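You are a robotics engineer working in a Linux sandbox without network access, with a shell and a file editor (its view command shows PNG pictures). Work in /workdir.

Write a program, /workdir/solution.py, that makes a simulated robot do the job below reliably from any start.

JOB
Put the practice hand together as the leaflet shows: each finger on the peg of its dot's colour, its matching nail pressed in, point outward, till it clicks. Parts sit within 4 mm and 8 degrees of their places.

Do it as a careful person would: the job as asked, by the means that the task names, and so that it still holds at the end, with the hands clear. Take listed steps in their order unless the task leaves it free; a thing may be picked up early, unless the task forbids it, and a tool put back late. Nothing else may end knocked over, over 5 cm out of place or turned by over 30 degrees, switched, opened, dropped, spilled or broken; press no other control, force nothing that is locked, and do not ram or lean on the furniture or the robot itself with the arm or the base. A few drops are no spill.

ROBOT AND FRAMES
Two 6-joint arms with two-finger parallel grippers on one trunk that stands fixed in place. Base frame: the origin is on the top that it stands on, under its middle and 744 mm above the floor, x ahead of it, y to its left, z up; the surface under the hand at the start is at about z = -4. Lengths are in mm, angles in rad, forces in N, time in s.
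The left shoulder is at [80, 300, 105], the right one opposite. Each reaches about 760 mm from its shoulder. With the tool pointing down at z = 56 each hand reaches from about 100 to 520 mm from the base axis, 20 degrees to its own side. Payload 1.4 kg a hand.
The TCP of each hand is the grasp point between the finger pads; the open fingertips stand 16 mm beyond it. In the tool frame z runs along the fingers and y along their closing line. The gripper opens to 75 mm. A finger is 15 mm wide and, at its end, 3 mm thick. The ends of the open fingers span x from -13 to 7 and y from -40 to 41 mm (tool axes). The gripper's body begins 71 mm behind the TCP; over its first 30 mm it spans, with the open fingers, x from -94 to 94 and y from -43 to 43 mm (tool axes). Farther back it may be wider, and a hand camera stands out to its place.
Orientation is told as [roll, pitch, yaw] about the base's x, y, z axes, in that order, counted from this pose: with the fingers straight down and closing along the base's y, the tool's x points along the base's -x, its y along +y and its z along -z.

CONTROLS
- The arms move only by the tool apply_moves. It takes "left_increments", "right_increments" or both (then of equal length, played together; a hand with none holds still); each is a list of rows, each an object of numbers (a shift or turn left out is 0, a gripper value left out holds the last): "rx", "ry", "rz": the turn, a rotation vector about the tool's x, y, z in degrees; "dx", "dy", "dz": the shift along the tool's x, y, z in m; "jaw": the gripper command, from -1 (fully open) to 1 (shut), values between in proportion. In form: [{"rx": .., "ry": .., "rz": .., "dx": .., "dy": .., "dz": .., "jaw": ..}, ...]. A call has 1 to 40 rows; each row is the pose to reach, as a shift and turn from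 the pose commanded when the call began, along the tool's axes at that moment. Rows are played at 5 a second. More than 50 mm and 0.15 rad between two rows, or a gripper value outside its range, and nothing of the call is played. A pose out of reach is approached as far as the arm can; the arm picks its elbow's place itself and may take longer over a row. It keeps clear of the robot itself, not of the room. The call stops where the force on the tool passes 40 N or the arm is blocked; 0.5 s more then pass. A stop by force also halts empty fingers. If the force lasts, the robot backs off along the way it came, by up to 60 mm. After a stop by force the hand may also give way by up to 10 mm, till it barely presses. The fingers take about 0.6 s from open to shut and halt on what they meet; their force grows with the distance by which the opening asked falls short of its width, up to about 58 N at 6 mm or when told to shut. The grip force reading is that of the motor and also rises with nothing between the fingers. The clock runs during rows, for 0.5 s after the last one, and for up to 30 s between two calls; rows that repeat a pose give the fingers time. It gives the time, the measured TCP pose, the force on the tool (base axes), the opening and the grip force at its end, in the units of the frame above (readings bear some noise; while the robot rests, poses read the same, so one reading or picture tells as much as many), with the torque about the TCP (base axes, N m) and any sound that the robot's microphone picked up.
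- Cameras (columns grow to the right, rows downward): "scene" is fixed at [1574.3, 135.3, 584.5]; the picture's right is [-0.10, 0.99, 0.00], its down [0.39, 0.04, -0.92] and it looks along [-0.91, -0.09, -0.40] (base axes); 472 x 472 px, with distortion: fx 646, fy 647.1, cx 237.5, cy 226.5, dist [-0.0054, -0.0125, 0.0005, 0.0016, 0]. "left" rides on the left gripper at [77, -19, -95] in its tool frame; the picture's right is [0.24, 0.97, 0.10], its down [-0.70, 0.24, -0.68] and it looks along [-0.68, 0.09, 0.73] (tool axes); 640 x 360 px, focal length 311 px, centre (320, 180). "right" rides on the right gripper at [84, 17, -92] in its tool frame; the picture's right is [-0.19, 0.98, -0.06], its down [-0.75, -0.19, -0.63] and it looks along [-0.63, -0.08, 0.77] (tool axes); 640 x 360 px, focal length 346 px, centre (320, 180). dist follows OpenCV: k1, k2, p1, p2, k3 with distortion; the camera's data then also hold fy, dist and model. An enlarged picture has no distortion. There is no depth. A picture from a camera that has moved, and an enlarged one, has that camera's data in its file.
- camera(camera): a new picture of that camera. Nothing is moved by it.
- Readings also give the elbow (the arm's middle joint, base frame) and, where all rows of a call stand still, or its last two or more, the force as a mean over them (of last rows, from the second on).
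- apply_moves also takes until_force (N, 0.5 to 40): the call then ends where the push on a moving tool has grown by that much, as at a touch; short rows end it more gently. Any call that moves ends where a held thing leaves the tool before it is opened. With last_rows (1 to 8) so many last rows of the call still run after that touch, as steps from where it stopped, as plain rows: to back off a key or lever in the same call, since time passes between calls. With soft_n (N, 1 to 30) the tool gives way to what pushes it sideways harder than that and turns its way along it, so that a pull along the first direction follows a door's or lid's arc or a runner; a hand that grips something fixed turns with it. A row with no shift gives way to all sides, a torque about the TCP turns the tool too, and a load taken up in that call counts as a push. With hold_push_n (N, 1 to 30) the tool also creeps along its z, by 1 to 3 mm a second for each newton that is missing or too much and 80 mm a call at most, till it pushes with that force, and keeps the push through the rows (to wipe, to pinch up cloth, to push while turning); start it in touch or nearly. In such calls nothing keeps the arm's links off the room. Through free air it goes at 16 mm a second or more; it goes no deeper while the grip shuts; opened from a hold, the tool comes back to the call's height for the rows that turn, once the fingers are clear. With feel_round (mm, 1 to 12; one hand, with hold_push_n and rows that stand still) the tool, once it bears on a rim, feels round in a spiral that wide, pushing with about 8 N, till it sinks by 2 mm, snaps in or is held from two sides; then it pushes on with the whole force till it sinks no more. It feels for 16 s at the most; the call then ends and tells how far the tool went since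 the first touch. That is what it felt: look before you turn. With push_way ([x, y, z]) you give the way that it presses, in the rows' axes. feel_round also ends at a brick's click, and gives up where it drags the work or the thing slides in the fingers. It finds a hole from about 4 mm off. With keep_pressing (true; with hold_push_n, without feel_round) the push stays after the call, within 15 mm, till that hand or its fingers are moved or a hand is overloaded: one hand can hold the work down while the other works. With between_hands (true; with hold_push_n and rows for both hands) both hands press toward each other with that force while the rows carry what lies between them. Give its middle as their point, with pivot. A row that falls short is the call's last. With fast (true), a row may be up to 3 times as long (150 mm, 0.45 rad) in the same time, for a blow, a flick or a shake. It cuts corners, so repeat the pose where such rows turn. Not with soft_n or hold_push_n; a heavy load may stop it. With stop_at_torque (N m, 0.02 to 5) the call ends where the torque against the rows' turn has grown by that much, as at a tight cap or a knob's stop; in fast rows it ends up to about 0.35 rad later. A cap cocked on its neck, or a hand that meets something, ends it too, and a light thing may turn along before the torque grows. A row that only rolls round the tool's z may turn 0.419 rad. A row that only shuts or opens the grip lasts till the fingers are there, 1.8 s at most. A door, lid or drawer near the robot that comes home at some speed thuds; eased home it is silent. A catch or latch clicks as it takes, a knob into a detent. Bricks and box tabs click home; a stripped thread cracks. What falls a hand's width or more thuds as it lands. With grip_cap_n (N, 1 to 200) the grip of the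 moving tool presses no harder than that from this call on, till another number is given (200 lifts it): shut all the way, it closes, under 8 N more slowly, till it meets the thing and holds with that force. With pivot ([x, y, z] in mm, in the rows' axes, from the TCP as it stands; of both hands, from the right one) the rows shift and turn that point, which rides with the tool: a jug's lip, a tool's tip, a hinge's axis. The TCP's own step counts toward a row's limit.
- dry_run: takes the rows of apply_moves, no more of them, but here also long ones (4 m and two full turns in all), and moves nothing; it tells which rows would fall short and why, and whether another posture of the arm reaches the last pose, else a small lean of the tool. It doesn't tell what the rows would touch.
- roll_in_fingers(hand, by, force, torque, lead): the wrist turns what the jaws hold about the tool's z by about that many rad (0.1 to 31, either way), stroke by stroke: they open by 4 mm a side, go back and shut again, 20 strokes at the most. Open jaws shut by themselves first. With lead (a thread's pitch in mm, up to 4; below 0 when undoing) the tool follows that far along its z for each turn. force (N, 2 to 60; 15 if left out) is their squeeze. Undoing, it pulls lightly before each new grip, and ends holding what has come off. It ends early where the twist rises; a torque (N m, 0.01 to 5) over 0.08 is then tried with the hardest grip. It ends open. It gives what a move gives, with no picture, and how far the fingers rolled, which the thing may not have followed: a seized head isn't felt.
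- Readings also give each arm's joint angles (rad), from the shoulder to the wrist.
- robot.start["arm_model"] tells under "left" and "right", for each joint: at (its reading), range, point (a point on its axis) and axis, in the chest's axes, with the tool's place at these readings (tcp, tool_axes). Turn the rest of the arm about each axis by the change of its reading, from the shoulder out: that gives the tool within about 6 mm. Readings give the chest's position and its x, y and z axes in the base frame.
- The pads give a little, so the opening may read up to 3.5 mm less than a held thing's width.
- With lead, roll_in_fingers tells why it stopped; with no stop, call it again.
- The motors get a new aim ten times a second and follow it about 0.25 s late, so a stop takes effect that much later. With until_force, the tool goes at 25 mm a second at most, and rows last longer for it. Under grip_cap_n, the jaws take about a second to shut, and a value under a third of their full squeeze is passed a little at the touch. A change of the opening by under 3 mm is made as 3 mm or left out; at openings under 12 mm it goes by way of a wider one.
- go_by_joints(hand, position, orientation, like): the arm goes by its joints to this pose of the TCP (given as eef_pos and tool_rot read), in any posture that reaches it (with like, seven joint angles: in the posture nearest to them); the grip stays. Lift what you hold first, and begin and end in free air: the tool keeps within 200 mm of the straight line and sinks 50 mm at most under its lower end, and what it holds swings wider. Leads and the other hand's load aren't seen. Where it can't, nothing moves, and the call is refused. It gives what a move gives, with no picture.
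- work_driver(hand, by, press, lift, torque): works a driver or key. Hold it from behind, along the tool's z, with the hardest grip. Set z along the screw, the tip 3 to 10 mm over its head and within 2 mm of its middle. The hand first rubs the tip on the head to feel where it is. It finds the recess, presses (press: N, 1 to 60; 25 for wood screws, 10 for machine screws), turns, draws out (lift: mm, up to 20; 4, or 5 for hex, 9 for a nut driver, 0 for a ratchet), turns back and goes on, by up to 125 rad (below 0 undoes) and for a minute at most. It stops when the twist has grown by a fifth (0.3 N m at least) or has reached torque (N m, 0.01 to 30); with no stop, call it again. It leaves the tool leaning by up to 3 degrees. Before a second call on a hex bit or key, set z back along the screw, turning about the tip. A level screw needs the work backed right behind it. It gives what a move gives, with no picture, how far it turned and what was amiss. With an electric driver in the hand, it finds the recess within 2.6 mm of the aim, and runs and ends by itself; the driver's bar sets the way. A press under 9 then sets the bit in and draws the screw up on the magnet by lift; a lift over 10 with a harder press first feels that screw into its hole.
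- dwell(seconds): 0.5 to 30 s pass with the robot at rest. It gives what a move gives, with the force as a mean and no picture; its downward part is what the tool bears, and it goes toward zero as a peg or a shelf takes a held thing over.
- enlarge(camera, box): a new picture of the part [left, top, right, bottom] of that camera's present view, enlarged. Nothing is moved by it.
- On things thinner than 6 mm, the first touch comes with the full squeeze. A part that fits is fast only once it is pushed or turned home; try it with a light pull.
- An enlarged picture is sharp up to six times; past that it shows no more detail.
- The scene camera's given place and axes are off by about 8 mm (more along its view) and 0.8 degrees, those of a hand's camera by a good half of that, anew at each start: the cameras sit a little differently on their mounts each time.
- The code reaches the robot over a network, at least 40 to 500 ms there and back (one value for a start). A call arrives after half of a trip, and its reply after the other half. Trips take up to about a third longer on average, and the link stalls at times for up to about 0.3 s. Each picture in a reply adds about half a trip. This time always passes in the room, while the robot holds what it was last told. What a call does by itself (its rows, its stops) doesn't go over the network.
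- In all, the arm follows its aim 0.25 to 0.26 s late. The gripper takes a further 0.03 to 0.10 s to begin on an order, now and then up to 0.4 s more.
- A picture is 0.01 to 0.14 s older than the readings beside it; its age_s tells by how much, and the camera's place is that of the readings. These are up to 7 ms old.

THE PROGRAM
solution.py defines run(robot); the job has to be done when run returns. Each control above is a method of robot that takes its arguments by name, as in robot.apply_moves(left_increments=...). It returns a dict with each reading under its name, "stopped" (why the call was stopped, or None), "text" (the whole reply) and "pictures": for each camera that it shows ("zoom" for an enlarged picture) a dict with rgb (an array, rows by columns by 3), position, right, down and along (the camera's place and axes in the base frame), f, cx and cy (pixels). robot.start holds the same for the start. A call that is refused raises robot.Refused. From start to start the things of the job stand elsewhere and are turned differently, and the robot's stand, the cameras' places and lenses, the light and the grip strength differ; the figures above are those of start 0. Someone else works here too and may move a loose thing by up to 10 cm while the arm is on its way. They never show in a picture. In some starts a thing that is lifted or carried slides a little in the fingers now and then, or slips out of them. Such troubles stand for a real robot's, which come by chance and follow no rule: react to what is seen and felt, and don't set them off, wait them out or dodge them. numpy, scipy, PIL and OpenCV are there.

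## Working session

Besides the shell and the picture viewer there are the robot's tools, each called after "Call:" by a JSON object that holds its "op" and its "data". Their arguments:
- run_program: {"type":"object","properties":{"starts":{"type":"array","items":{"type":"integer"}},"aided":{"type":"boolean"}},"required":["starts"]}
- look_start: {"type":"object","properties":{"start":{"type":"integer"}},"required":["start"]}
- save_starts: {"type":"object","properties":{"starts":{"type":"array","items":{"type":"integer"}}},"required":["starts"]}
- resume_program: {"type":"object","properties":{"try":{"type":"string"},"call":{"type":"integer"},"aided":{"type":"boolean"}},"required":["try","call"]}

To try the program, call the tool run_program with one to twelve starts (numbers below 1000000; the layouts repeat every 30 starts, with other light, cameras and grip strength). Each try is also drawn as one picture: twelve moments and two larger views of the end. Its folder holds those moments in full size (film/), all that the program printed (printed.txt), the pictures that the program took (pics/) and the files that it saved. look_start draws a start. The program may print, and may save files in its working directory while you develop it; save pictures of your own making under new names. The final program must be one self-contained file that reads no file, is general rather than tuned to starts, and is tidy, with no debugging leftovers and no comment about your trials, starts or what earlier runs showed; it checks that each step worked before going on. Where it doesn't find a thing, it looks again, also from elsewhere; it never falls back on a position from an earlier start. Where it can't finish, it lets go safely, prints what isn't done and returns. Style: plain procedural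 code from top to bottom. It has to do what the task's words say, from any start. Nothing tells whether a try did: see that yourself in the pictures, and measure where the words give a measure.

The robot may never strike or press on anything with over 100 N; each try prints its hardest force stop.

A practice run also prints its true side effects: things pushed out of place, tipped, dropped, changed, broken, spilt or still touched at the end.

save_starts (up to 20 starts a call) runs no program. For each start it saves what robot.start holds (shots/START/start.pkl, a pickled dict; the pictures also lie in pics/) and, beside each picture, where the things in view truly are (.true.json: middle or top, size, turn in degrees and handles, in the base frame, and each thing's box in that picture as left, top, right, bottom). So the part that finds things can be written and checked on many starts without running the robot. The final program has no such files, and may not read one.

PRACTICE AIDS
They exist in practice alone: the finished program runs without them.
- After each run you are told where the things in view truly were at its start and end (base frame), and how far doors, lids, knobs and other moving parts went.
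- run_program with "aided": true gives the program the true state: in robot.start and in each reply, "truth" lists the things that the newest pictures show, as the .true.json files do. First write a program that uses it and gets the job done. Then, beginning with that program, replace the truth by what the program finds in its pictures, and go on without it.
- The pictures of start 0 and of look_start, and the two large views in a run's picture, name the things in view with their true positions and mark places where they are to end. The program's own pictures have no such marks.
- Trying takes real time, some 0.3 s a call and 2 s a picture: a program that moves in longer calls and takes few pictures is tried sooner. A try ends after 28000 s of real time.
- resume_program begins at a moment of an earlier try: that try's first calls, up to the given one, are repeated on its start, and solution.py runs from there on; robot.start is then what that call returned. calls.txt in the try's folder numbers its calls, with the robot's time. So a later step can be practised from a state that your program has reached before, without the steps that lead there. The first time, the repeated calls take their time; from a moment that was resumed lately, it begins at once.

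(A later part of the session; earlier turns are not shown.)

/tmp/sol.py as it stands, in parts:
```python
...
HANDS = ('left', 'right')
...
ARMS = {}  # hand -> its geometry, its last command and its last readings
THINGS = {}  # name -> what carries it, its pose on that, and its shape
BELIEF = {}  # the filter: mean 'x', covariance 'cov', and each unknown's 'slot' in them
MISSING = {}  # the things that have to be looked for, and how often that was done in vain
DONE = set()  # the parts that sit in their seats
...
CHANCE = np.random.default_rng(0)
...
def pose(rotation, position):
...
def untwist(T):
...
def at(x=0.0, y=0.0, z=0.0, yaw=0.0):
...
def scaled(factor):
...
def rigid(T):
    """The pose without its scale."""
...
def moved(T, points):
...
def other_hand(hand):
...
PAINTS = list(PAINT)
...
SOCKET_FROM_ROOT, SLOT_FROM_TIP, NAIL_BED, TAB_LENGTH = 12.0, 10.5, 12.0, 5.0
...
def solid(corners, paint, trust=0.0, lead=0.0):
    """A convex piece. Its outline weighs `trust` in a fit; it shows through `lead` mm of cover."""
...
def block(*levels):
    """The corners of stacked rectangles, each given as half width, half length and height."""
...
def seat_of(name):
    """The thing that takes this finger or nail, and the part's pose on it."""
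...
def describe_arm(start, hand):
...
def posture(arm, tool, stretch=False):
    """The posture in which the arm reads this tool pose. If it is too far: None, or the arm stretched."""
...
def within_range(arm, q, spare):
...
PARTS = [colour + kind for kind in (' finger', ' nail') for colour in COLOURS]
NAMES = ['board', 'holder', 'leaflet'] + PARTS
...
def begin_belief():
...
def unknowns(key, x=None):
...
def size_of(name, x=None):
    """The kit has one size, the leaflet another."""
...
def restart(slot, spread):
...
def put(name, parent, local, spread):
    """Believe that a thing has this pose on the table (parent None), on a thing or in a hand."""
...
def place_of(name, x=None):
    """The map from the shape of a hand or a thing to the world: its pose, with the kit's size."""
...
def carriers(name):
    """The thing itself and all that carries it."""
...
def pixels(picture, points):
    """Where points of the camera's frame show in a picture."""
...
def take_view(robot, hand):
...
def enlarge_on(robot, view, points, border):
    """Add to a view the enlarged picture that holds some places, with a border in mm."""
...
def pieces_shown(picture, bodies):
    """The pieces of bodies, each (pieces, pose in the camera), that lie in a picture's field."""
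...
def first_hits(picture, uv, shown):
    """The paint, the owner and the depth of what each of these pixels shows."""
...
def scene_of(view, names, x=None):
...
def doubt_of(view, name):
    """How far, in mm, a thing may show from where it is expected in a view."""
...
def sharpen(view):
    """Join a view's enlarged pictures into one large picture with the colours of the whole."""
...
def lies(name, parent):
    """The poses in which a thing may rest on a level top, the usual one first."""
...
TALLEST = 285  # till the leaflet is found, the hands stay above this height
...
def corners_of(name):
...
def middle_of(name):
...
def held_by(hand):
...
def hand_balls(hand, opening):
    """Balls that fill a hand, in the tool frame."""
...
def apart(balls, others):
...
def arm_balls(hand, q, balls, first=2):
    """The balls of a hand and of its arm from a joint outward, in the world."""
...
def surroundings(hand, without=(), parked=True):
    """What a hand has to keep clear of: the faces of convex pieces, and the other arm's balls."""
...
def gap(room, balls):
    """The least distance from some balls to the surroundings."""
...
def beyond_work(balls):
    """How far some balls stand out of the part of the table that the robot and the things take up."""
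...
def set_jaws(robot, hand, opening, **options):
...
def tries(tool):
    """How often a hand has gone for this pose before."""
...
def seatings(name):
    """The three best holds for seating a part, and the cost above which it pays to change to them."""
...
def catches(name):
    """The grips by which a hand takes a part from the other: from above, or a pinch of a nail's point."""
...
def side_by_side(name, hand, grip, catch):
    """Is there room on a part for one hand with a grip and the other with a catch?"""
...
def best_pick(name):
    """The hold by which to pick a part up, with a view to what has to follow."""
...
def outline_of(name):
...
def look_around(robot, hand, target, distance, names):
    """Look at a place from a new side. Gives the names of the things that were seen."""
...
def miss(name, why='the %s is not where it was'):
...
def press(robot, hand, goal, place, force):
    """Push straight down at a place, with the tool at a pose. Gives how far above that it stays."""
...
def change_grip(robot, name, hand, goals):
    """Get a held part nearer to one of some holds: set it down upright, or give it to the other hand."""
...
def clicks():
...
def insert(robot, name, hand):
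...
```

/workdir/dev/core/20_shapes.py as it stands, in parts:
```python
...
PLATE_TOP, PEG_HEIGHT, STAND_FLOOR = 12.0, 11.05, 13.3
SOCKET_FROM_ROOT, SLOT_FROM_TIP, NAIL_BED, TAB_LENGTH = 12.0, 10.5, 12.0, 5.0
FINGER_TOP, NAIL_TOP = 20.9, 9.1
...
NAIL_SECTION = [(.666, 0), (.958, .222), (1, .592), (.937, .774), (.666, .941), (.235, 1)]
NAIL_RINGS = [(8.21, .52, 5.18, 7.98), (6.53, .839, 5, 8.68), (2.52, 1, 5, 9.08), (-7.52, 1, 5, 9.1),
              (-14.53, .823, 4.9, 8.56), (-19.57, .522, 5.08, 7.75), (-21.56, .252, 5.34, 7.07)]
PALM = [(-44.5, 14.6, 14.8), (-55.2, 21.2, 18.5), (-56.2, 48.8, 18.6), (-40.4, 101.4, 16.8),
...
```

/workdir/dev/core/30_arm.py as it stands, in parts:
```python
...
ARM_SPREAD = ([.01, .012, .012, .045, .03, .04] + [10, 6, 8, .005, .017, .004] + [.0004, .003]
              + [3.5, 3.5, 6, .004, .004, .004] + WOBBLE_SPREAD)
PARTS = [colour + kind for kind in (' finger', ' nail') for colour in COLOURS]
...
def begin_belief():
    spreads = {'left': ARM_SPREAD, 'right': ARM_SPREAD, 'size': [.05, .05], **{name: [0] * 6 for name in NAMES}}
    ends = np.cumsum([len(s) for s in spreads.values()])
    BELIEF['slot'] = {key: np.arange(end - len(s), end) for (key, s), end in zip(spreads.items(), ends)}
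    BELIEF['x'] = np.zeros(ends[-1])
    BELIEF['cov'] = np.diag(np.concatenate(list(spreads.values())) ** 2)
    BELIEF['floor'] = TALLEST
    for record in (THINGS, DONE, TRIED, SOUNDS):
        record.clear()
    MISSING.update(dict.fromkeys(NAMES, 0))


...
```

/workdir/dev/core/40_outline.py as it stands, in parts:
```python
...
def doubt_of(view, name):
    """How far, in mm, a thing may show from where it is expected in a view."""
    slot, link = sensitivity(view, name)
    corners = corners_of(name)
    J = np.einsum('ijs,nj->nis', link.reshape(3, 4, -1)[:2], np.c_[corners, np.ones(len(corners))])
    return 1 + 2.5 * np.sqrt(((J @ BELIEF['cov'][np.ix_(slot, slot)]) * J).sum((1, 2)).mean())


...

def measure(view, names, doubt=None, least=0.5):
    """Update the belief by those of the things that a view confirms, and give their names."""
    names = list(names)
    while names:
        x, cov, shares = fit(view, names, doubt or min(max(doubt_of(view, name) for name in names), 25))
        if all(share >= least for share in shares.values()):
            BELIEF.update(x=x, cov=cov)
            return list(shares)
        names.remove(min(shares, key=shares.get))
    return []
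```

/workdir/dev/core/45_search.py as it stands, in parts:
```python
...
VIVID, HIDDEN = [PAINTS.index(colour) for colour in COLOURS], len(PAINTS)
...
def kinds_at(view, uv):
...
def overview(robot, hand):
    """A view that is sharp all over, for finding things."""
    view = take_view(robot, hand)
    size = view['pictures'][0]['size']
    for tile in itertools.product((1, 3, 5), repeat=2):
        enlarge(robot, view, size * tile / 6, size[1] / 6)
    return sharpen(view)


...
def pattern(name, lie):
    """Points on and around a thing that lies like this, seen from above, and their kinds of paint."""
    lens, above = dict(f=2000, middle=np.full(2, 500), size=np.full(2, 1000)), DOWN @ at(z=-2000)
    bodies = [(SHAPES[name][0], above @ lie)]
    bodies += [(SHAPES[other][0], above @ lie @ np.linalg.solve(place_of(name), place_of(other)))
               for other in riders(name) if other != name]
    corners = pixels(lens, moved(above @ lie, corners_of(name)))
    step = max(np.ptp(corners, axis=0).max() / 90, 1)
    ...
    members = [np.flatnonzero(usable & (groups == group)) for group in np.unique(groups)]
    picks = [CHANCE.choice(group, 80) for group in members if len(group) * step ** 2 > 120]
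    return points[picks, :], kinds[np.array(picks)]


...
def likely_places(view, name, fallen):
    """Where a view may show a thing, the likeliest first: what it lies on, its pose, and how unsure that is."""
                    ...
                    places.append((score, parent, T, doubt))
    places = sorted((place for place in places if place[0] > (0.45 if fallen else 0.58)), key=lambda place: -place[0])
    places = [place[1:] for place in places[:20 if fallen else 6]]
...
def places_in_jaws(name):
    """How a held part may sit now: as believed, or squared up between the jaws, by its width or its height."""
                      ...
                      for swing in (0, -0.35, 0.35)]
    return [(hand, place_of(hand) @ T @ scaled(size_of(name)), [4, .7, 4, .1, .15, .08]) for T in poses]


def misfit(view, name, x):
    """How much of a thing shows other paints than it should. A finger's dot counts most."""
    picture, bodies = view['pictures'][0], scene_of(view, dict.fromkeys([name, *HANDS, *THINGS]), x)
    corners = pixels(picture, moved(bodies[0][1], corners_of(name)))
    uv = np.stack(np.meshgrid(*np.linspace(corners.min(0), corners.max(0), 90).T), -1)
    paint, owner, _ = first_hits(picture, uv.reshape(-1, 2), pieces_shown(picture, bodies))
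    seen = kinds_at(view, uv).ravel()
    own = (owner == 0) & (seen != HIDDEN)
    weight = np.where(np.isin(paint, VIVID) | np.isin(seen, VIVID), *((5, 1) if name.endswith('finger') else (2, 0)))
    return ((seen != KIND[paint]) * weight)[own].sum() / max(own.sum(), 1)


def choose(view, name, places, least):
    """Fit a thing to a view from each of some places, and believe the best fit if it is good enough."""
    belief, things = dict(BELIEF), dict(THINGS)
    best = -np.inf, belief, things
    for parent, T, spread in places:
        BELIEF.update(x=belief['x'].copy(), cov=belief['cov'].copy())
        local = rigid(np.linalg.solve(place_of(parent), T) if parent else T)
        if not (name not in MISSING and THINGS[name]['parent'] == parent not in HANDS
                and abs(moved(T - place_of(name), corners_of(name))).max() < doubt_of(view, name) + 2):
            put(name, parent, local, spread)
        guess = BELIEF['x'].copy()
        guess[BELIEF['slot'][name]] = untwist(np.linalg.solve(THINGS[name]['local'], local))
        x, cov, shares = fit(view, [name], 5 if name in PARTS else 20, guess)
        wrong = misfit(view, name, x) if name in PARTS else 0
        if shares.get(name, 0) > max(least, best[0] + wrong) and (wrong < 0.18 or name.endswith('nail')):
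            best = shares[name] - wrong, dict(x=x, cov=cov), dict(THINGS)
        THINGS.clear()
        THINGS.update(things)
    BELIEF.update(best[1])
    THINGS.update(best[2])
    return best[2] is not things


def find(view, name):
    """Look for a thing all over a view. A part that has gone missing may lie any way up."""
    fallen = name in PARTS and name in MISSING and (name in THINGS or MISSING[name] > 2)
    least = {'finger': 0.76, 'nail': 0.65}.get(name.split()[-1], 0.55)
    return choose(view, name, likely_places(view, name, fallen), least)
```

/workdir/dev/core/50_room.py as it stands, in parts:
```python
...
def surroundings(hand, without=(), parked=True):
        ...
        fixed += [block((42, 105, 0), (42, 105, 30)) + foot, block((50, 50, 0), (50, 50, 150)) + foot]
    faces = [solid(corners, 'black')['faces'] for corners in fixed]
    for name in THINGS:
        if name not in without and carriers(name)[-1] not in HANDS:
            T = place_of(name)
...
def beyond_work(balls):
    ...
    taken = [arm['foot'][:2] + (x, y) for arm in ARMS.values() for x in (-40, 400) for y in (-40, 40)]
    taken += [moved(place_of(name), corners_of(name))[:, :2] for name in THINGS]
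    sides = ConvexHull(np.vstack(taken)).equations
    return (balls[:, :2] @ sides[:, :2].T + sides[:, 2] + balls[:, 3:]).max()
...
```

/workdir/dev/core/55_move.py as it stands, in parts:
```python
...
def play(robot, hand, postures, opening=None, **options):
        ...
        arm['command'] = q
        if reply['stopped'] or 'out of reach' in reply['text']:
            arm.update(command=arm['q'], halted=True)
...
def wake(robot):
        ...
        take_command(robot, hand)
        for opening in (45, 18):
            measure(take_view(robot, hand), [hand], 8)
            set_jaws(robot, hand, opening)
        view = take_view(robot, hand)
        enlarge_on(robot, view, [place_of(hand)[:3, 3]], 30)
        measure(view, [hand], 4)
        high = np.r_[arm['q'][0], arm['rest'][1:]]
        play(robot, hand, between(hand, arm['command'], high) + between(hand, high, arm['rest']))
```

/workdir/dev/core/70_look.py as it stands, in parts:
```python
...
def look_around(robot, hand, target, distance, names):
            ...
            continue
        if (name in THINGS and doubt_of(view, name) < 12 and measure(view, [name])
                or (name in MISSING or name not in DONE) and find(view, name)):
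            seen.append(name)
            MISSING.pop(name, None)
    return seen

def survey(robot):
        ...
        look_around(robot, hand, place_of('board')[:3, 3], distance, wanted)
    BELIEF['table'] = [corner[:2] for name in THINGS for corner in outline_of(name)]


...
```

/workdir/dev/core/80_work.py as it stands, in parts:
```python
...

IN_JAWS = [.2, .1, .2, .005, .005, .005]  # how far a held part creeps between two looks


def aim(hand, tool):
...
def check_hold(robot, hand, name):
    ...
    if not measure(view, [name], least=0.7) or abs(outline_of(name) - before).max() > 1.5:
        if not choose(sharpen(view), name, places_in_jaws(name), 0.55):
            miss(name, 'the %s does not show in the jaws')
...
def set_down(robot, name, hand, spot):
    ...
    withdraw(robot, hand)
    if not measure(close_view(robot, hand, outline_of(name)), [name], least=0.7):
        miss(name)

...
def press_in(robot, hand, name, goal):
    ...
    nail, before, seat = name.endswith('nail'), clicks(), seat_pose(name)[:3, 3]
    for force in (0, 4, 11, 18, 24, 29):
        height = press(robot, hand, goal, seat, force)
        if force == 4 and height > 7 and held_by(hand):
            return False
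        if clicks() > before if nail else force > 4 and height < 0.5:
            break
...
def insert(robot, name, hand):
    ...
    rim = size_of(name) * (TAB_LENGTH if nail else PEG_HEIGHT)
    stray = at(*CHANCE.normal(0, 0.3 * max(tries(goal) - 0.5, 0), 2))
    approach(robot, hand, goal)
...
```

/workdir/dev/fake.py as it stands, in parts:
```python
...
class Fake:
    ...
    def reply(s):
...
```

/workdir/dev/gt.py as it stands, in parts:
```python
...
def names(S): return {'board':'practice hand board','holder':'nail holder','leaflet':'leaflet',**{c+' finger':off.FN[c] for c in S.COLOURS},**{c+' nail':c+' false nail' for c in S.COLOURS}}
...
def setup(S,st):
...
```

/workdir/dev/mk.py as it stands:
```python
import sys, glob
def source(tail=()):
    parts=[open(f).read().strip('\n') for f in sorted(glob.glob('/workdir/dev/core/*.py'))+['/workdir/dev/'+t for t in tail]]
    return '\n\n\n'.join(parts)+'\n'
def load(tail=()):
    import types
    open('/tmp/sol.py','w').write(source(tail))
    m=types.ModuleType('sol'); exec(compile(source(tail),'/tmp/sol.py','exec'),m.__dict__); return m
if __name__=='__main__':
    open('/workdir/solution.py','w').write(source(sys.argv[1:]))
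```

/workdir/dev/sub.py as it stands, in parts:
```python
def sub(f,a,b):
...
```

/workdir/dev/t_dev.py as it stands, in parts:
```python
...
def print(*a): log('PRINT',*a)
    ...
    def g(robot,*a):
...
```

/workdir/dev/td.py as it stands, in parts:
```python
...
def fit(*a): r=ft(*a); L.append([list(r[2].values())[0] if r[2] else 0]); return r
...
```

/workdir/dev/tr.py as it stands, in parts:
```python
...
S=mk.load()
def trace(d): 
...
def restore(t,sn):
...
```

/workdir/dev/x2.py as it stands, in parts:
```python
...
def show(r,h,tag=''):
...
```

```bash
cd /workdir/dev && cat sub.py && cp -r core core_v2 && cat > /tmp/e.py <<'E'
from sub import sub
# seat biases
sub('20','NAIL_BED, TAB_LENGTH = 12.0, 10.5,','NAIL_BED, TAB_LENGTH = 12.6, 10.5,')
sub('20','''[(8.21, .52, 5.18, 7.98), (6.53, .839, 5, 8.68), (2.52, 1, 5, 9.08), (-7.52, 1, 5, 9.1),
              (-14.53, .823, 4.9, 8.56), (-19.57, .522, 5.08, 7.75), (-21.56, .252, 5.34, 7.07)]''','''[(8, .52, 5.18, 7.98), (6.3, .839, 5, 8.68), (2.3, 1, 5, 9.08), (-7.7, 1, 5, 9.1),
              (-14.75, .823, 4.9, 8.56), (-19.8, .522, 5.08, 7.75), (-21.8, .252, 5.34, 7.07)]''')
sub('30','[3.5, 3.5, 6, .004','[4.5, 4.5, 6, .004')
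sub('30',"    BELIEF['floor'] = TALLEST\n","    BELIEF['floor'], BELIEF['table'] = TALLEST, []\n")
sub('40',"    corners = corners_of(name)\n    J =","    corners = corners_of(name) if name in NAMES else np.zeros((1, 3))\n    J =")
sub('40','''def measure(view, names, doubt=None, least=0.5):''','''def enough(name):
    """The share of its outline that has to show for a thing to count as seen."""
    return 0.45 if carriers(name)[-1] in HANDS else {'finger': 0.7, 'nail': 0.6}.get(name.split()[-1], 0.5)


def measure(view, names, least=None):''')
sub('40','fit(view, names, doubt or min(','fit(view, names, min(')
sub('40','''        if all(share >= least for share in shares.values()):
            BELIEF.update(x=x, cov=cov)
            return list(shares)
        names.remove(min(shares, key=shares.get))''','''        unseen = [name for name in shares if shares[name] < (least or enough(name))]
        if not unseen:
            BELIEF.update(x=x, cov=cov)
            return list(shares)
        names.remove(min(unseen, key=shares.get))''')
sub('45','''    view = take_view(robot, hand)
    size = view''','''    view = take_view(robot, hand)
    measure(view, [hand])
    size = view''')
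sub('45','step ** 2 > 120]','step ** 2 > 40]')
sub('45',"place[0] > (0.45 if fallen else 0.58))","place[0] > least)")
sub('45',"    places = sorted((place for place in places if","    least = 0.45 if fallen else 0.7 if name == 'holder' else 0.58\n    places = sorted((place for place in places if")
sub('45','''    return [(hand, place_of(hand) @ T @ scaled(size_of(name)), [4, .7, 4, .1, .15, .08]) for T in poses]''','''    slid = [(hand, place_of(hand) @ T @ scaled(size_of(name)), [4, .7, 4, .1, .15, .08]) for T in poses]
    return [(hand, place_of(name), None)] + slid''')
s=open('core/45_search.py').read(); i=s.index('def misfit')
open('core/45_search.py','w').write(s[:i]+'''def misfit(view, name, x):
    """How far a part's colour shows where it should not, or fails to show. Another part's colour counts most."""
    picture, bodies = view['pictures'][0], scene_of(view, dict.fromkeys([name, *HANDS, *THINGS]), x)
    corners = pixels(picture, moved(bodies[0][1], corners_of(name)))
    uv = np.stack(np.meshgrid(*np.linspace(corners.min(0), corners.max(0), 90).T), -1)
    paint, owner, _ = first_hits(picture, uv.reshape(-1, 2), pieces_shown(picture, bodies))
    seen, colour = kinds_at(view, uv).ravel(), PAINTS.index(name.split()[0])
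    wrong = 2.5 * ((paint == colour) != (seen == colour)) + 12 * (np.isin(seen, VIVID) & (seen != colour))
    own = (owner == 0) & (seen != HIDDEN)
    return wrong[own].sum() / max(own.sum(), 1)


def choose(view, name, places):
    """Fit a thing to a view from each of some places, and believe the best fit if it is good enough.

    A place without a spread refines the present belief. A later place has to fit clearly better.
    """
    belief, things = dict(BELIEF), dict(THINGS)
    best = -np.inf, belief, things
    for parent, T, spread in places:
        BELIEF.update(x=belief['x'].copy(), cov=belief['cov'].copy())
        local = rigid(np.linalg.solve(place_of(parent), T) if parent else T)
        if spread is not None:
            put(name, parent, local, spread)
        guess = BELIEF['x'].copy()
        guess[BELIEF['slot'][name]] = untwist(np.linalg.solve(THINGS[name]['local'], local))
        x, cov, shares = fit(view, [name], 5 if name in PARTS else 20, guess)
        share = shares.get(name, 0) - 0.05 * (spread is not None)
        wrong = misfit(view, name, x) if name in PARTS else 0
        another = name.endswith('finger') and parent not in HANDS and wrong > 0.3
        if share > max(enough(name), best[0] + wrong + 0.01) and not another:
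            best = share - wrong, dict(x=x, cov=cov), dict(THINGS)
        THINGS.clear()
        THINGS.update(things)
    BELIEF.update(best[1])
    THINGS.update(best[2])
    return best[2] is not things


def find(view, name):
    """Look for a thing all over a view. A part that has gone missing may lie any way up."""
    if name in MISSING:
        fallen = name in PARTS and (name in THINGS or MISSING[name] > 3)
        return choose(view, name, likely_places(view, name, fallen))
    places = []
    for parent, T, spread in likely_places(view, name, False):
        shifts = np.linalg.norm(moved(T - place_of(name), corners_of(name)), axis=1)
        unmoved = parent == THINGS[name]['parent'] and shifts.max() < doubt_of(view, name) + 3
        if np.linalg.norm((T - place_of(name))[:3, 3]) < 250:
            places.append((parent, T, None if unmoved else spread))
    return choose(view, name, places)
''')
# wall
sub('50','''    for name in THINGS:
        if name not in without''','''    for name in THINGS:
        if name not in without''')
sub('50','''    faces = [solid(corners, 'black')['faces'] for corners in fixed]''','''    if 'leaflet' in THINGS:  # it stands with its back to a wall
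        fixed.append(moved(place_of('leaflet') @ at(0, 285), block((1000, 200, 0), (1000, 200, 1000))))
    faces = [solid(corners, 'black')['faces'] for corners in fixed]''')
sub('50','''    taken += [moved(place_of(name), corners_of(name))[:, :2] for name in THINGS]
    sides = ConvexHull(np.vstack(taken)).equations''','''    sides = ConvexHull(taken + BELIEF['table']).equations''')
sub('70','''        if (name in THINGS and doubt_of(view, name) < 12 and measure(view, [name])
                or (name in MISSING or name not in DONE) and find(view, name)):
            seen.append(name)
            MISSING.pop(name, None)
''','''        if (name not in MISSING and doubt_of(view, name) < 12 and measure(view, [name])
                or (name in MISSING or name not in DONE) and find(view, name)):
            seen.append(name)
            if MISSING.pop(name, None) is not None:
                front = corners_of(name)[:, 1] < (0 if name == 'leaflet' else np.inf)
                BELIEF['table'] += list(outline_of(name)[front, :2])
''')
sub('70',"    BELIEF['table'] = [corner[:2] for name in THINGS for corner in outline_of(name)]\n","")
sub('55',"if reply['stopped'] or 'out of reach' in reply['text']:","if reply['stopped'] or opening is None and 'out of reach' in reply['text']:")
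sub('55','''        for opening in (45, 18):
            measure(take_view(robot, hand), [hand], 8)
            set_jaws(robot, hand, opening)
        view = take_view(robot, hand)
        enlarge_on(robot, view, [place_of(hand)[:3, 3]], 30)
        measure(view, [hand], 4)
''','''        measure(take_view(robot, hand), [hand])
        set_jaws(robot, hand, 18)
''')
sub('80',"places_in_jaws(name), 0.55):","places_in_jaws(name)):")
sub('80',"outline_of(name)), [name], least=0.7):\n        miss(name)","outline_of(name)), [name], least=0.75):\n        miss(name)")
sub('80','''    for force in (0, 4, 11, 18, 24, 29):
        height = press(robot, hand, goal, seat, force)
        if force == 4 and height > 7 and held_by(hand):
            return False
''','''    for force in (0, 4, 11, 18, 24) + (29,) * (not held_by(hand)):
        height = press(robot, hand, goal, seat, force)
        if held_by(hand) and height > ON_RIM.get(force, np.inf) and clicks() == before:
            return False
''')
sub('80','''creeps between two looks
''','''creeps between two looks
ON_RIM = {4: 7, 11: 2.5, 18: 1.5}  # N -> mm: a part that stays higher at this push stands on its seat's rim
''')
sub('80',"0.3 * max(tries(goal) - 0.5, 0), 2))","min(0.25 * tries(goal), 1), 2))")
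E
python3 /tmp/e.py 2>&1 || PYTHONPATH=. python3 /tmp/e.py; cat td.py
```

```text
def sub(f,a,b):
    import glob
    f=glob.glob('/workdir/dev/core/%s*'%f)[0] if f[0].isdigit() else f
    s=open(f).read(); assert s.count(a)==1,(f,a,s.count(a)); open(f,'w').write(s.replace(a,b))
Traceback (most recent call last):
  File "/tmp/e.py", line 1, in <module>
    from sub import sub
ModuleNotFoundError: No module named 'sub'
# finder on the drop tests
import tr,sys,time,re,numpy as np,cv2,viz,os
from mont import mont
S=tr.S; ims=[]
d6=lambda T:S.untwist(T)*[1,1,1,57.3,57.3,57.3]
mf,ft=S.misfit,S.fit; L=[]
def fit(*a): r=ft(*a); L.append([list(r[2].values())[0] if r[2] else 0]); return r
def misfit(v,n,x):
    m=mf(v,n,x); T=S.rigid(S.place_of(n,x)); L[-1]+=[m,np.degrees(np.arctan2(-T[2,0],T[2,2])),np.degrees(S.heading(T))]; return m
for d in sys.argv[1:]:
    t=tr.trace(d); log=open(f'/workdir/runs/{d}/log.txt').read().split('\n')
    for i,l in enumerate(log):
        if 'DROPPED' not in l: continue
        w=l.split(); n=int(w[0]); name=w[3]+' '+w[4]; tt=eval(next(x for x in log[i:] if 'TRUTH' in x).split('TRUTH')[1])
        if os.environ.get('ONLY') and str(n) not in os.environ['ONLY'].split(): continue
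        v=tr.restore(t,tr.snap(t,n)); S.fit=ft; S.measure(v,['board','holder']); S.MISSING.clear(); S.MISSING[name]=1
        for o in list(S.THINGS):
            if o!=name and any('DROPPED '+o in x for x in log[:i]): del S.THINGS[o]
        S.fit,S.misfit=fit,misfit; L.clear(); t0=time.time(); r=S.find(v,name); T=S.rigid(S.place_of(name)); L.sort(key=lambda a:a[1]-a[0])
        U=[]
        for a in L:
            if not any(abs((a[2]-b[2]+180)%360-180)<20 and abs((a[3]-b[3]+180)%360-180)<20 for b in U): U.append(a)
        print(n,name[:2]+w[4][0],'T',tt['tilt'],int(tt['yaw']),int(r),(S.moved(T,S.middle_of(name))[:2]-tt['centre'][:2]).round(),'%.0fs'%(time.time()-t0),' | '.join('%d-%d r%d y%d'%(a[0]*100,a[1]*100,a[2],a[3]) for a in U[:3]))
        u=S.pixels(v['pictures'][0],S.moved(np.linalg.inv(S.camera_pose(v)),np.array(tt['centre'])+[0,0,7])); k=110 if 'nail' in name else 220
        ims.append(cv2.resize(cv2.getRectSubPix(viz.overlay(S,v,[name]),(2*k,2*k),tuple(map(float,u))),(220,220),interpolation=cv2.INTER_AREA))
mont(ims,'/workdir/pics/m%s.png'%d[-2:],7)
```

```bash
cd /workdir/dev && export PYTHONPATH=. && python3 - <<'E'
from sub import sub
sub('45',"places.append((seat_of(name)[0], seat_pose","places.insert(0, (seat_of(name)[0], seat_pose")
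E
cat > ts.py <<'E'
# replay the survey views of runs through the present finder
from tr import *
import sys,time
TR={'board':'practice hand board','holder':'nail holder','leaflet':'leaflet','teal finger':'practice middle finger','blue finger':'practice ring finger','yellow finger':'practice index finger','purple finger':'practice little finger','red finger':'practice thumb'}
for d in sys.argv[1:]:
    t=trace(d); end=next(s['n'] for s in t['snaps'] if s['kind']=='plan'); t0=time.time()
    sns={s['n']:s for s in t['snaps'][::-1] if s['n']<=end and s['kind']!='plan'}; state=None; out=[]
    truth=sns[max(sns)]['truth']
    for n in sorted(sns):
        sn=sns[n]; big=sn['view']['big']; v=restore(t,dict(sn,view=dict(sn['view'],big=False)))
        if state is None: S.begin_belief()
        else:
            for D,x in zip((S.THINGS,S.BELIEF,S.MISSING),pickle.loads(state)): D.clear(); D.update(x)
        h=v['hand']; S.restart(S.BELIEF['slot'][h][S.WOBBLE],S.WOBBLE_SPREAD)
        if big or S.ARMS[h]['opening']>70: j=S.measure(dict(v,pictures=v['pictures'][:1]),[h])
        if big:
            S.travel=S.set_jaws=S.vantage=lambda *a:None; S.overview=lambda r,h:S.sharpen(v)
            seen=S.look_around(None,h,(0,0,0),0,S.NAMES[:8]); s=h[0]+('' if j else '!')+':'
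            for k in seen:
                T=truth.get(TR[k]); e=np.linalg.norm(S.moved(S.place_of(k),S.middle_of(k))[:2]-np.array(T.get('middle') or T.get('top'))[:2]) if T else 0
                s+=(k[0].upper() if ' ' not in k else k[0])+('(%d)'%e if e>25 else '')
            out.append(s)
        state=pickle.dumps((S.THINGS,S.BELIEF,S.MISSING))
    print(d[-2:],' '.join(out),[k for k in S.NAMES[:8] if k in S.MISSING],'%.0fs'%(time.time()-t0),[S.unknowns(h)[S.LENS][:3].round().tolist() for h in S.HANDS],flush=True)
E
export OMP_NUM_THREADS=1; time (python3 ts.py 021_start{30,33,37,40,43} > /tmp/a.txt 2>&1 & sleep 1; python3 ts.py 021_start{46,49,51,55,57} > /tmp/b.txt 2>&1; wait); cat /tmp/a.txt /tmp/b.txt
```

```text
Traceback (most recent call last):
  File "/workdir/dev/ts.py", line 2, in <module>
    from tr import *
  File "/workdir/dev/tr.py", line 1, in <module>
    import mk,pickle,cv2,glob,numpy as np,viz
ModuleNotFoundError: No module named 'cv2'
Traceback (most recent call last):
  File "/workdir/dev/ts.py", line 2, in <module>
    from tr import *
  File "/workdir/dev/tr.py", line 1, in <module>
    import mk,pickle,cv2,glob,numpy as np,viz
ModuleNotFoundError: No module named 'cv2'
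real	0m1.058s
user	0m0.079s
sys	0m0.031s
```

```bash
cd /workdir/dev; grep -c "places.insert" core/45*; export OMP_NUM_THREADS=1; time (python3 ts.py 021_start{30,33,37,40,43} > /tmp/a.txt 2>&1 & sleep 1; python3 ts.py 021_start{46,49,51,55,57} > /tmp/b.txt 2>&1; wait); cat /tmp/a.txt /tmp/b.txt
```

```text
1
Traceback (most recent call last):
  File "/workdir/dev/ts.py", line 20, in <module>
    T=truth.get(TR[k]); e=np.linalg.norm(S.moved(S.place_of(k),S.middle_of(k))[:2]-np.array(T.get('middle') or T.get('top'))[:2]) if T else 0
                                                                                   ~~~~~~~~~~~~~~~~~~~~~~~~~~~~~~~~~~~~~~~~~^^^^
IndexError: too many indices for array: array is 0-dimensional, but 1 were indexed
Traceback (most recent call last):
  File "/workdir/dev/ts.py", line 20, in <module>
    T=truth.get(TR[k]); e=np.linalg.norm(S.moved(S.place_of(k),S.middle_of(k))[:2]-np.array(T.get('middle') or T.get('top'))[:2]) if T else 0
                                                                                   ~~~~~~~~~~~~~~~~~~~~~~~~~~~~~~~~~~~~~~~~~^^^^
IndexError: too many indices for array: array is 0-dimensional, but 1 were indexed
real	0m5.651s
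user	0m7.180s
sys	0m1.028s
```

```bash
cd /workdir/dev; python3 -c "
from tr import *
t=trace('021_start30'); print(t['snaps'][40]['truth']['practice thumb'])"; K=$(python3 -c "
from tr import *
t=trace('021_start30'); print([k for k,v in t['snaps'][40]['truth']['practice thumb'].items() if isinstance(v,list) and len(v)==3][0])"); sed -i "s/T.get('middle') or T.get('top')/T['$K']/" ts.py; export OMP_NUM_THREADS=1; time (python3 ts.py 021_start{30,33,37,40,43} > /tmp/a.txt 2>&1 & sleep 1; python3 ts.py 021_start{46,49,51,55,57} > /tmp/b.txt 2>&1; wait); cat /tmp/a.txt /tmp/b.txt
```

```text
{'name': 'practice thumb', 'centre': [602.0, -81.0, 5.0], 'size': [20.0, 60.0, 19.0], 'yaw': 118.0, 'tilt': 0, 'foot_top_z': [-4.0, 15.0], 'n': 73}
30 l:BHtypr l:BH(25) r:BHtbypr r:HLy l:Byr l:BHLbyr r:BLtbypr r:BL l:B l:B r:BLby r:L l:Br l:BHtbypr r:Ltbypr r:BLy r:By r:BHy l:BH l:BH [] 39s [[-2.0, 2.0, -1.0], [-0.0, -2.0, -6.0]]
33 l:BHtb l:y r:BHtbyp r:HLr r:BHtbypr r:BHLtbp r:BHbr l:BHtbypr l:Btbyr [] 16s [[3.0, -1.0, 7.0], [7.0, -1.0, -8.0]]
37 l:BLb l:BLtbpr r:BLp r:H l:BLbpr r:BHLp r:BHbp l:BHr l:BLpr ['yellow finger'] 18s [[-0.0, -4.0, 0.0], [-2.0, 3.0, 0.0]]
40 l:BLypr l:tbpr r:Btbpr r:BHLy r:BLty r:BLy l:BHLtpr l:BLtbr [] 19s [[-1.0, -2.0, 2.0], [1.0, -1.0, 2.0]]
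43 l:BLtbpr l:Lbyr r:BLtbpr r:Hp r:BHLtp r:BHLp l:BLtbpr l:BLp [] 18s [[-3.0, -1.0, 2.0], [0.0, 1.0, -1.0]]
46 l:Btbr l:L r:Btbypr r:BHLr l:BLtbyp l:BLtbr r:BHLtr r:Bby l:Btbyp l:byp r:BHL r:BHLr r:Btb l:BHLtyr l:BHtb [] 33s [[2.0, -0.0, 4.0], [-2.0, 0.0, -5.0]]
49 l:BHLtr l:Ltypr r:BHLtbyp r:Lp l:BLtbypr l:BHLbr r:BHLp r:BHtbyr l:BLtbypr l:Btbypr r:BHL r:BH l:BLtbyp l:BHLtyr r:BHL r:BHLtbyr r:BHtby r:BHtby l:BLtbyr l:BLbr [] 39s [[7.0, -2.0, -3.0], [1.0, 2.0, -8.0]]
51 l:BLp l:tbpr r:BLtpr r:H r:BHL r:BHL l:BHLpr l:BHLr ['yellow finger'] 15s [[1.0, 3.0, 9.0], [-0.0, 0.0, -2.0]]
55 l:BHLtbr l:tbyp r:BHLtbyr r:BHLbr r:BHLbr l:BLtbyr l:BLtb [] 19s [[3.0, -1.0, -2.0], [5.0, -4.0, 2.0]]
57 l:Hty l:Hpr r:Bpr r:BHtbyr l:BHtypr l:BH r:BHtbyr r:BH l:tp l: r:Bbyr r:BL r:BHLp r:B l:BHLr l:BLr [] 31s [[-1.0, -1.0, -5.0], [-2.0, -0.0, 8.0]]
real	2m18.572s
user	3m46.459s
sys	0m17.573s
```

```bash
cd /workdir/dev; export OMP_NUM_THREADS=1; (python3 td.py 018_start13 > /tmp/a.txt 2>&1 & sleep 1; python3 td.py 018_start22 > /tmp/b.txt 2>&1; wait); cut -c1-100 /tmp/a.txt /tmp/b.txt; grep -E "STEP|PRINT" /tmp/smoke/7/log.txt | head -14 | cut -c1-170
```

```text
167 ten T 180 127 1 [-4. -3.] 2s 98-31 r-179 y-53 | 98-63 r0 y-54 | 47-35 r84 y-56
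179 ten T 180 127 1 [-3. -3.] 2s 100-19 r177 y-53 | 97-49 r0 y-51 | 80-45 r-30 y-53
208 bln T 180 139 1 [-4. -3.] 2s 98-40 r-179 y-41 | 96-70 r20 y-41 | 94-70 r-20 y-41
219 bln T 180 139 1 [-3. -3.] 2s 96-34 r179 y-41 | 97-70 r0 y-41 | 54-69 r-36 y-44
247 yen T 90 -69 0 [-84.  23.] 2s 60-38 r83 y43 | 57-45 r96 y-138 | 48-48 r-95 y41
258 yen T 90 -69 1 [-1. -2.] 2s 73-48 r95 y-137 | 54-56 r-84 y-139 | 40-63 r-93 y36
286 pun T 44 145 1 [-5. -4.] 2s 100-3 r-42 y145 | 92-4 r64 y147 | 89-18 r-116 y144
298 pun T 44 145 1 [-5. -4.] 2s 100-6 r-42 y145 | 89-9 r41 y146 | 45-9 r57 y-37
326 ren T 180 -72 1 [-5. -3.] 2s 100-18 r-174 y107 | 97-42 r26 y108 | 97-43 r0 y104
337 ren T 180 -72 1 [-5. -3.] 2s 97-17 r-175 y108 | 97-40 r19 y108 | 75-23 r-116 y112
367 tef T 0 160 1 [-4. -4.] 1s 98-1 r0 y159 | 98-10 r179 y159 | 63-11 r90 y161
379 tef T 0 160 1 [-4. -4.] 1s 98-1 r0 y159 | 99-5 r179 y159 | 49-7 r88 y162
408 blf T 0 -174 1 [-4. -6.] 2s 100-1 r0 y-174 | 99-9 r-177 y-173 | 73-9 r178 y3
420 blf T 0 -174 0 [ -40. -105.] 2s 56-0 r-179 y-173 | 50-0 r179 y3 | 41-2 r91 y-170
449 yef T 0 136 1 [-3. -5.] 2s 96-0 r0 y135 | 86-10 r-179 y135 | 87-38 r-175 y-173
461 yef T 0 136 1 [-3. -4.] 2s 99-1 r0 y135 | 98-16 r179 y135 | 77-2 r177 y157
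490 puf T 74 -102 1 [-5. -4.] 2s 96-0 r-75 y-92 | 66-3 r-146 y-89 | 55-5 r90 y159
501 puf T 74 -102 1 [-4. -4.] 3s 98-0 r-74 y-92 | 66-3 r-147 y-89 | 56-5 r93 y-84
530 ref T 0 -71 1 [-5. -3.] 2s 96-0 r0 y-70 | 86-10 r179 y-71 | 75-11 r116 y-68
542 ref T 0 -71 1 [-5. -3.] 2s 96-1 r0 y-70 | 98-8 r-179 y-72 | 71-10 r107 y-69
154 ten T 180 86 1 [-9.  2.] 2s 91-83 r179 y-93 | 0-0 r0 y12 | 39-55 r90 y-96
165 ten T 180 86 1 [-8.  2.] 2s 0-0 r0 y12 | 83-100 r179 y-93 | 39-68 r89 y-102
197 bln T 180 -55 1 [-7.  2.] 2s 93-19 r179 y124 | 92-48 r-22 y123 | 92-49 r19 y125
208 bln T 180 -55 1 [-7.  2.] 2s 90-27 r179 y124 | 47-20 r-86 y128 | 73-54 r0 y126
236 yen T 39 5 1 [-9.  1.] 2s 100-10 r-39 y5 | 75-12 r37 y5 | 44-24 r43 y-166
247 yen T 39 5 1 [-8.  0.] 2s 100-9 r-39 y5 | 59-30 r39 y-165 | 54-44 r-88 y179
281 pun T 180 -23 1 [-8.  2.] 1s 83-67 r-177 y156 | 0-0 r0 y-18 | 83-107 r0 y160
293 pun T 180 -23 0 [91. 10.] 0s 0-0 r0 y-18
321 ren T 15 -37 1 [-9.  1.] 2s 100-10 r-6 y-37 | 62-37 r167 y-40 | 40-23 r-38 y-41
332 ren T 15 -37 1 [-9.  1.] 2s 100-7 r0 y-37 | 69-29 r179 y-37 | 50-13 r-29 y137
363 tef T 90 31 1 [-8.  0.] 1s 92-0 r91 y-59 | 60-0 r176 y-61 | 50-0 r179 y121
374 tef T 90 31 1 [-8.  1.] 1s 87-0 r91 y-59 | 70-0 r178 y-60 | 52-0 r-87 y-63
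402 blf T 90 65 1 [-7.  3.] 1s 89-1 r-86 y154 | 65-0 r173 y157 | 37-1 r-91 y-27
414 blf T 90 65 1 [-7.  3.] 1s 83-0 r-86 y154 | 73-0 r173 y157 | 42-1 r-91 y-28
443 yef T 0 104 1 [-8.  3.] 2s 99-1 r0 y104 | 91-0 r-90 y154 | 83-11 r-178 y104
454 yef T 0 104 1 [-8.  1.] 2s 98-0 r0 y104 | 91-10 r179 y104 | 71-0 r-173 y156
483 puf T 0 -10 1 [-8.  1.] 2s 99-0 r0 y-10 | 91-15 r-179 y-9 | 52-0 r-171 y151
495 puf T 0 -10 1 [-8.  1.] 3s 98-1 r0 y-10 | 100-10 r-179 y-10 | 65-4 r-89 y154
524 ref T 0 -4 1 [-8.  1.] 2s 98-1 r0 y-4 | 98-9 r-179 y-3 | 76-10 r-115 y-6
535 ref T 0 -4 1 [-9.  1.] 2s 97-2 r0 y-4 | 99-9 r-179 y-3 | 70-9 r-113 y-7
   0    0.0 STEP pick teal finger left [  6.  -14.7  11. ] p0 r90 k0 r None
  16    0.0 STEP set_down teal finger left [  6.  -14.7  11. ] p0 r90 k0 r [ 296.  316.   11. -110.   31.  110.]
  28    0.0 STEP pick teal finger left [  5.9 -13.9  11. ] p8 r90 k0 r None
  44    0.0 STEP set_down teal finger left [  5.9 -13.9  11. ] p8 r90 k0 r [299. 355.  11.   6.  90. -18.]
  56    0.0 STEP pick teal finger left [  6.  -14.7  11. ] p0 r90 k0 t None
  73    0.0 STEP hand_over teal finger left [  6.  -14.7  11. ] p0 r89 k0 t -> [  0.  -71.5   3.7] p-8 r0 k0 t [ 430. -140.  180.]
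  95    0.0 STEP set_down teal finger right [ -0.  -71.5   3.7] p-8 r0 k0 t [ 100. -118.    0.    0.    0.   43.]
 108    0.0 STEP pick teal finger left [  0.  -14.7   5. ] p0 r0 k0 r None
 126    0.0 STEP insert teal finger left [  0.  -14.7   5. ] p0 r0 k0 r
 149    0.0 STEP pick blue finger left [  0.  -14.7  17. ] p0 r180 k0 r None
 165    0.0 STEP set_down blue finger left [  0.  -14.7  17. ] p0 r179 k0 r [370. 239.  22.  49. 173.  -0.]
 177    0.0 STEP pick blue finger left [  0.  -14.7  17. ] p0 r180 k0 t None
 194    0.0 STEP set_down blue finger left [  0.  -14.7  17. ] p0 r179 k0 t [369. 227.  22.  73. 164.  -0.]
 206    0.0 STEP pick blue finger left [  0.  -13.9  17. ] p8 r180 k0 t None
```

```bash
cd /workdir/dev; python3 - <<'E'
from sub import sub
sub('45',"    wrong = 2.5 * ((paint == colour) != (seen == colour)) + 12 * (np.isin(seen, VIVID) & (seen != colour))\n","    wrong = ((paint == colour) != (seen == colour)) * (5 if name.endswith('finger') else 2)\n    wrong += 10 * (np.isin(seen, VIVID) & (seen != colour))\n")
import mk,gt,numpy as np,time
np.set_printoptions(precision=2,suppress=True,linewidth=200)
S=mk.load(); S.USEFUL_RANGE=[-9]*6,[9]*6; gt.setup(S,7)
print(S.ARMS['left']['range'].T,S.ARMS['left']['lengths'],S.ARMS['left']['wrist'],S.ARMS['left']['foot'])
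import pickle
for s in range(0,40,3):
    st=pickle.load(open(f'../shots/{s}/start.pkl','rb')); print(s,[S.describe_arm(st,h)['foot'].round().tolist() for h in S.HANDS],end=' ')
E
```

```text
[[-3.02 -1.54 -0.21 -1.3  -1.54 -2.06]
 [ 2.58  2.06  2.81  1.78  1.54  2.06]] [263.98 252.29  74.02] [ -44.02    0.03 -166.29] [ 60.  300.  104.8]
0 [[60.0, 300.0, 105.0], [60.0, -300.0, 105.0]] 3 [[60.0, 300.0, 105.0], [60.0, -300.0, 105.0]] 6 [[60.0, 300.0, 105.0], [60.0, -300.0, 105.0]] 9 [[60.0, 300.0, 105.0], [60.0, -300.0, 105.0]] 12 [[60.0, 300.0, 105.0], [60.0, -300.0, 105.0]] 15 [[60.0, 300.0, 105.0], [60.0, -300.0, 105.0]] 18 [[60.0, 300.0, 105.0], [60.0, -300.0, 105.0]] 21 [[60.0, 300.0, 105.0], [60.0, -300.0, 105.0]] 24 [[60.0, 300.0, 105.0], [60.0, -300.0, 105.0]] 27 [[60.0, 300.0, 105.0], [60.0, -300.0, 105.0]] 30 [[60.0, 300.0, 105.0], [60.0, -300.0, 105.0]] 33 [[60.0, 300.0, 105.0], [60.0, -300.0, 105.0]] 36 [[60.0, 300.0, 105.0], [60.0, -300.0, 105.0]] 39 [[60.0, 300.0, 105.0], [60.0, -300.0, 105.0]] 
```

```bash
cd /workdir/dev; cat > th.py <<'E'
# handover planning for each lie
import mk,gt,numpy as np,time,itertools,sys
np.set_printoptions(precision=1,suppress=True,linewidth=200)
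S=mk.load(); gt.setup(S,7); S.MISSING.clear()
g_=lambda g:'%s p%d r%d k%d %s'%(S.moved(g,(0,0,S.JAW_TIP)).round(),np.degrees(np.arcsin(np.clip(g[1,2],-1,1))),np.degrees(np.arctan2(g[0,2],-g[2,2])),np.degrees(g[1,1]),'rt'[int(g[1,0]<0)])
for name in sys.argv[1:]:
    if 'nail' in name:
        for c in S.COLOURS: S.put(c+' finger',*S.seat_of(c+' finger'),[0]*6)
    for k,lie in enumerate(S.lies(name,None)[1:]):
        S.put(name,None,S.at(250,-120 if 'finger' in name else 250,0,k*1.3)@lie,[0]*6); t=time.time()
        if 'finger' in name: S.THINGS.pop('holder',0); [S.THINGS.pop(n,0) for n in S.PARTS[5:]]
        try: hand,grip=S.best_pick(name)
        except RuntimeError as e: print(name,k,e); continue
        S.put(name,hand,np.linalg.inv(grip),[0]*6)
        S.set_down=lambda *a:'down'; S.put_aside=lambda *a:'ASIDE'; S.hand_over=lambda r,n,h,c,s:('over',g_(c),s[:3,3].round(),S.posture(S.ARMS[h],s@grip),S.posture(S.ARMS[S.other_hand(h)],s@c))
        print(name,k,hand,g_(grip),*np.atleast_1d(np.array(S.change_grip(None,name,hand,S.seatings(name)[0]),object)),'%.0fs'%(time.time()-t),flush=True)
E
python3 - <<'E'
from sub import sub
sub('30',"[-2, -0.4, 0.2, -0.5, -1.1, -3], [2, 2, 3, 2, 1.1, 3]","[-2, -0.4, 0.2, -2, -1.4, -3], [2, 2, 3, 2, 1.4, 3]")
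E
grep -n "table" gt.py; export OMP_NUM_THREADS=1; (python3 th.py "teal finger" "red finger" "purple finger" > /tmp/a.txt 2>&1 & sleep 1; python3 th.py "purple nail" "red nail" > /tmp/b.txt 2>&1; wait); cat /tmp/a.txt /tmp/b.txt
```

```text
18:    S.BELIEF['table']=[p for n in S.THINGS for p in S.moved(S.place_of(n),S.corners_of(n))[:,:2]]
teal finger 0 right [  6. -15.  11.] p0 r90 k0 t ASIDE 12s
teal finger 1 right [  0. -15.  17.] p0 r180 k0 r ASIDE 12s
teal finger 2 right [ -6. -15.  11.] p0 r-90 k0 r ASIDE 10s
red finger 0 right [  6. -15.  11.] p0 r90 k0 t ASIDE 6s
red finger 1 right [  0. -15.  17.] p0 r180 k0 r ASIDE 11s
red finger 2 right [ -6. -15.  11.] p0 r-90 k0 r ASIDE 8s
purple finger 0 right [  6. -15.  11.] p0 r90 k0 t ASIDE 12s
purple finger 1 right [  0. -15.  17.] p0 r180 k0 r ASIDE 11s
purple finger 2 right [ -6. -15.  11.] p0 r-90 k0 r over [0. 1. 5.] p-16 r0 k0 t [ 422. -149.  157.] [-0.1  0.1  1.8  0.8  0.9 -1.8] [-1.1  0.4  1.8 -0.6  0.7  0.6] 6s
purple nail 0 left [ 0. -3.  8.] p-8 r180 k0 t over [  0. -13.   7.] p90 r0 k0 r [453. 140. 119.] [-0.   0.2  1.8  0.5 -0.7  1.7] [ 0.6  0.6  1.1  0.5  0.5 -0.6] 4s
purple nail 1 no hand can take the purple nail
purple nail 2 left [-2. -3.  6.] p-14 r-35 k14 t over [  0. -13.   7.] p90 r0 k0 r [379. -13. 115.] [-0.4  0.4  1.4  1.1 -0.7  1.8] [ 0.4  0.2  1.6  0.7  0.9 -0.2] 3s
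purple nail 3 left [ 3. -3.  8.] p-8 r90 k0 t ASIDE 3s
purple nail 4 left [-3. -3.  8.] p-8 r-90 k0 t ASIDE 3s
red nail 0 left [ 0. -3.  9.] p0 r180 k0 t over [  0. -13.   7.] p90 r0 k0 r [409. 100.  97.] [-0.1  0.4  1.6  0.9 -0.9  1. ] [ 0.9  0.2  1.7  0.2 -0.3 -0.9] 4s
red nail 1 no hand can take the red nail
red nail 2 left [-2. -3.  5.] p-6 r-33 k14 t over [  0. -13.   7.] p90 r0 k0 r [396.  81.  86.] [-0.3  0.2  1.7  0.9 -0.5  1.5] [ 0.6  0.3  1.7  0.2  0.7 -0.3] 2s
red nail 3 left [ 3. -3.  8.] p-8 r90 k0 t over [  0. -13.   7.] p90 r0 k0 r [457. -30. 118.] [-0.5  0.3  1.9 -0.3 -0.4  1.7] [ 0.3  0.2  2.2 -0.6  0.6 -1.8] 2s
red nail 4 left [-3. -3.  8.] p-8 r-90 k0 t over [  0. -13.   7.] p90 r0 k0 r [464. 112. 165.] [-0.1  0.2  2.  -0.3 -0.9  1.4] [ 0.7  0.4  1.9 -0.7  0.  -1.8] 2s
```

```bash
cd /workdir/dev; python3 - <<'E'
import mk,gt,numpy as np,time,itertools,collections
np.set_printoptions(precision=1,suppress=True,linewidth=200)
S=mk.load(); gt.setup(S,7); S.MISSING.clear(); name='teal finger'
g_=lambda g:'%s p%d r%d k%d %s'%(S.moved(g,(0,0,S.JAW_TIP)).round(),np.degrees(np.arcsin(np.clip(g[1,2],-1,1))),np.degrees(np.arctan2(g[0,2],-g[2,2])),np.degrees(g[1,1]),'rt'[int(g[1,0]<0)])
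for k in (1,2):
    S.put(name,None,S.at(250,-120,0,(k-1)*1.3)@S.lies(name,None)[k],[0]*6); S.THINGS.pop('holder',0); [S.THINGS.pop(n,0) for n in S.PARTS[5:]]
    hand,grip=S.best_pick(name); S.put(name,hand,np.linalg.inv(grip),[0]*6); print(hand,g_(grip))
    cs=[c for c in S.catches(name) if S.side_by_side(name,hand,grip,c)]; print(len(cs))
    for catch in cs[::max(len(cs)//5,1)]:
        holds=[(hand,grip),(S.other_hand(hand),catch)]; holds+=[(o,t@S.at(z=-S.STAND_OFF)) for o,t in holds]
        rooms={o:S.surroundings(o) for o in S.HANDS}; C=collections.Counter()
        for R in S.Rotation.from_quat(S.CHANCE.normal(size=(30000,4))).as_matrix():
            T=S.pose(R,S.CHANCE.uniform((150,-150,70),(480,150,280)))
            if all(S.within_range(S.ARMS[o],S.posture(S.ARMS[o],T@t),.25) for o,t in holds[:2]):
                C['two']+=1
                if not all(S.within_range(S.ARMS[o],S.posture(S.ARMS[o],T@t),.25) for o,t in holds[2:]): continue
                b=[S.arm_balls(o,S.posture(S.ARMS[o],T@t),S.hand_balls(o,30)) for o,t in holds]; C['range']+=1
                C['gap']+=all(S.gap(rooms[o],x)>35 for (o,_),x in zip(holds,b)); C['beyond']+=all(S.beyond_work(x)<100 for x in b)
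                C['mid']+=int(S.gap(rooms[hand],np.array([[*T[:3,3],0]]))>np.ptp(S.corners_of(name))+20); ap=S.apart(*(x[x[:,3]>15] for x in b[:2])); C['apart']=round(ap)
        print('  ',g_(catch),dict(C))
E
```

```text
right [  6. -15.  11.] p0 r90 k0 t
9
   [  0. -71.   3.] p0 r0 k0 r {'two': 25}
   [  0. -71.   3.] p0 r0 k0 t {}
   [  0. -72.   4.] p-8 r0 k0 r {'two': 37, 'range': 1, 'gap': 0, 'beyond': 1, 'mid': 0, 'apart': 56}
   [  0. -72.   4.] p-8 r0 k0 t {'two': 1}
   [  0. -71.   4.] p8 r0 k0 r {'two': 15}
   [  0. -71.   4.] p8 r0 k0 t {'two': 1}
   [  0. -72.   5.] p-16 r0 k0 r {'two': 46, 'range': 1, 'gap': 0, 'beyond': 1, 'mid': 0, 'apart': 43}
   [  0. -70.   4.] p16 r0 k0 r {'two': 14}
   [  0. -70.   5.] p16 r0 k0 t {}
right [  0. -15.  17.] p0 r180 k0 r
22
   [0. 3. 5.] p0 r0 k0 t {}
   [  0. -71.   3.] p0 r0 k0 t {}
   [0. 8. 5.] p-8 r0 k0 t {}
   [  0. -71.   4.] p8 r0 k0 r {'two': 3}
   [0. 7. 5.] p-16 r0 k0 t {'two': 7}
   [  0. -70.   4.] p16 r0 k0 r {'two': 6}
```

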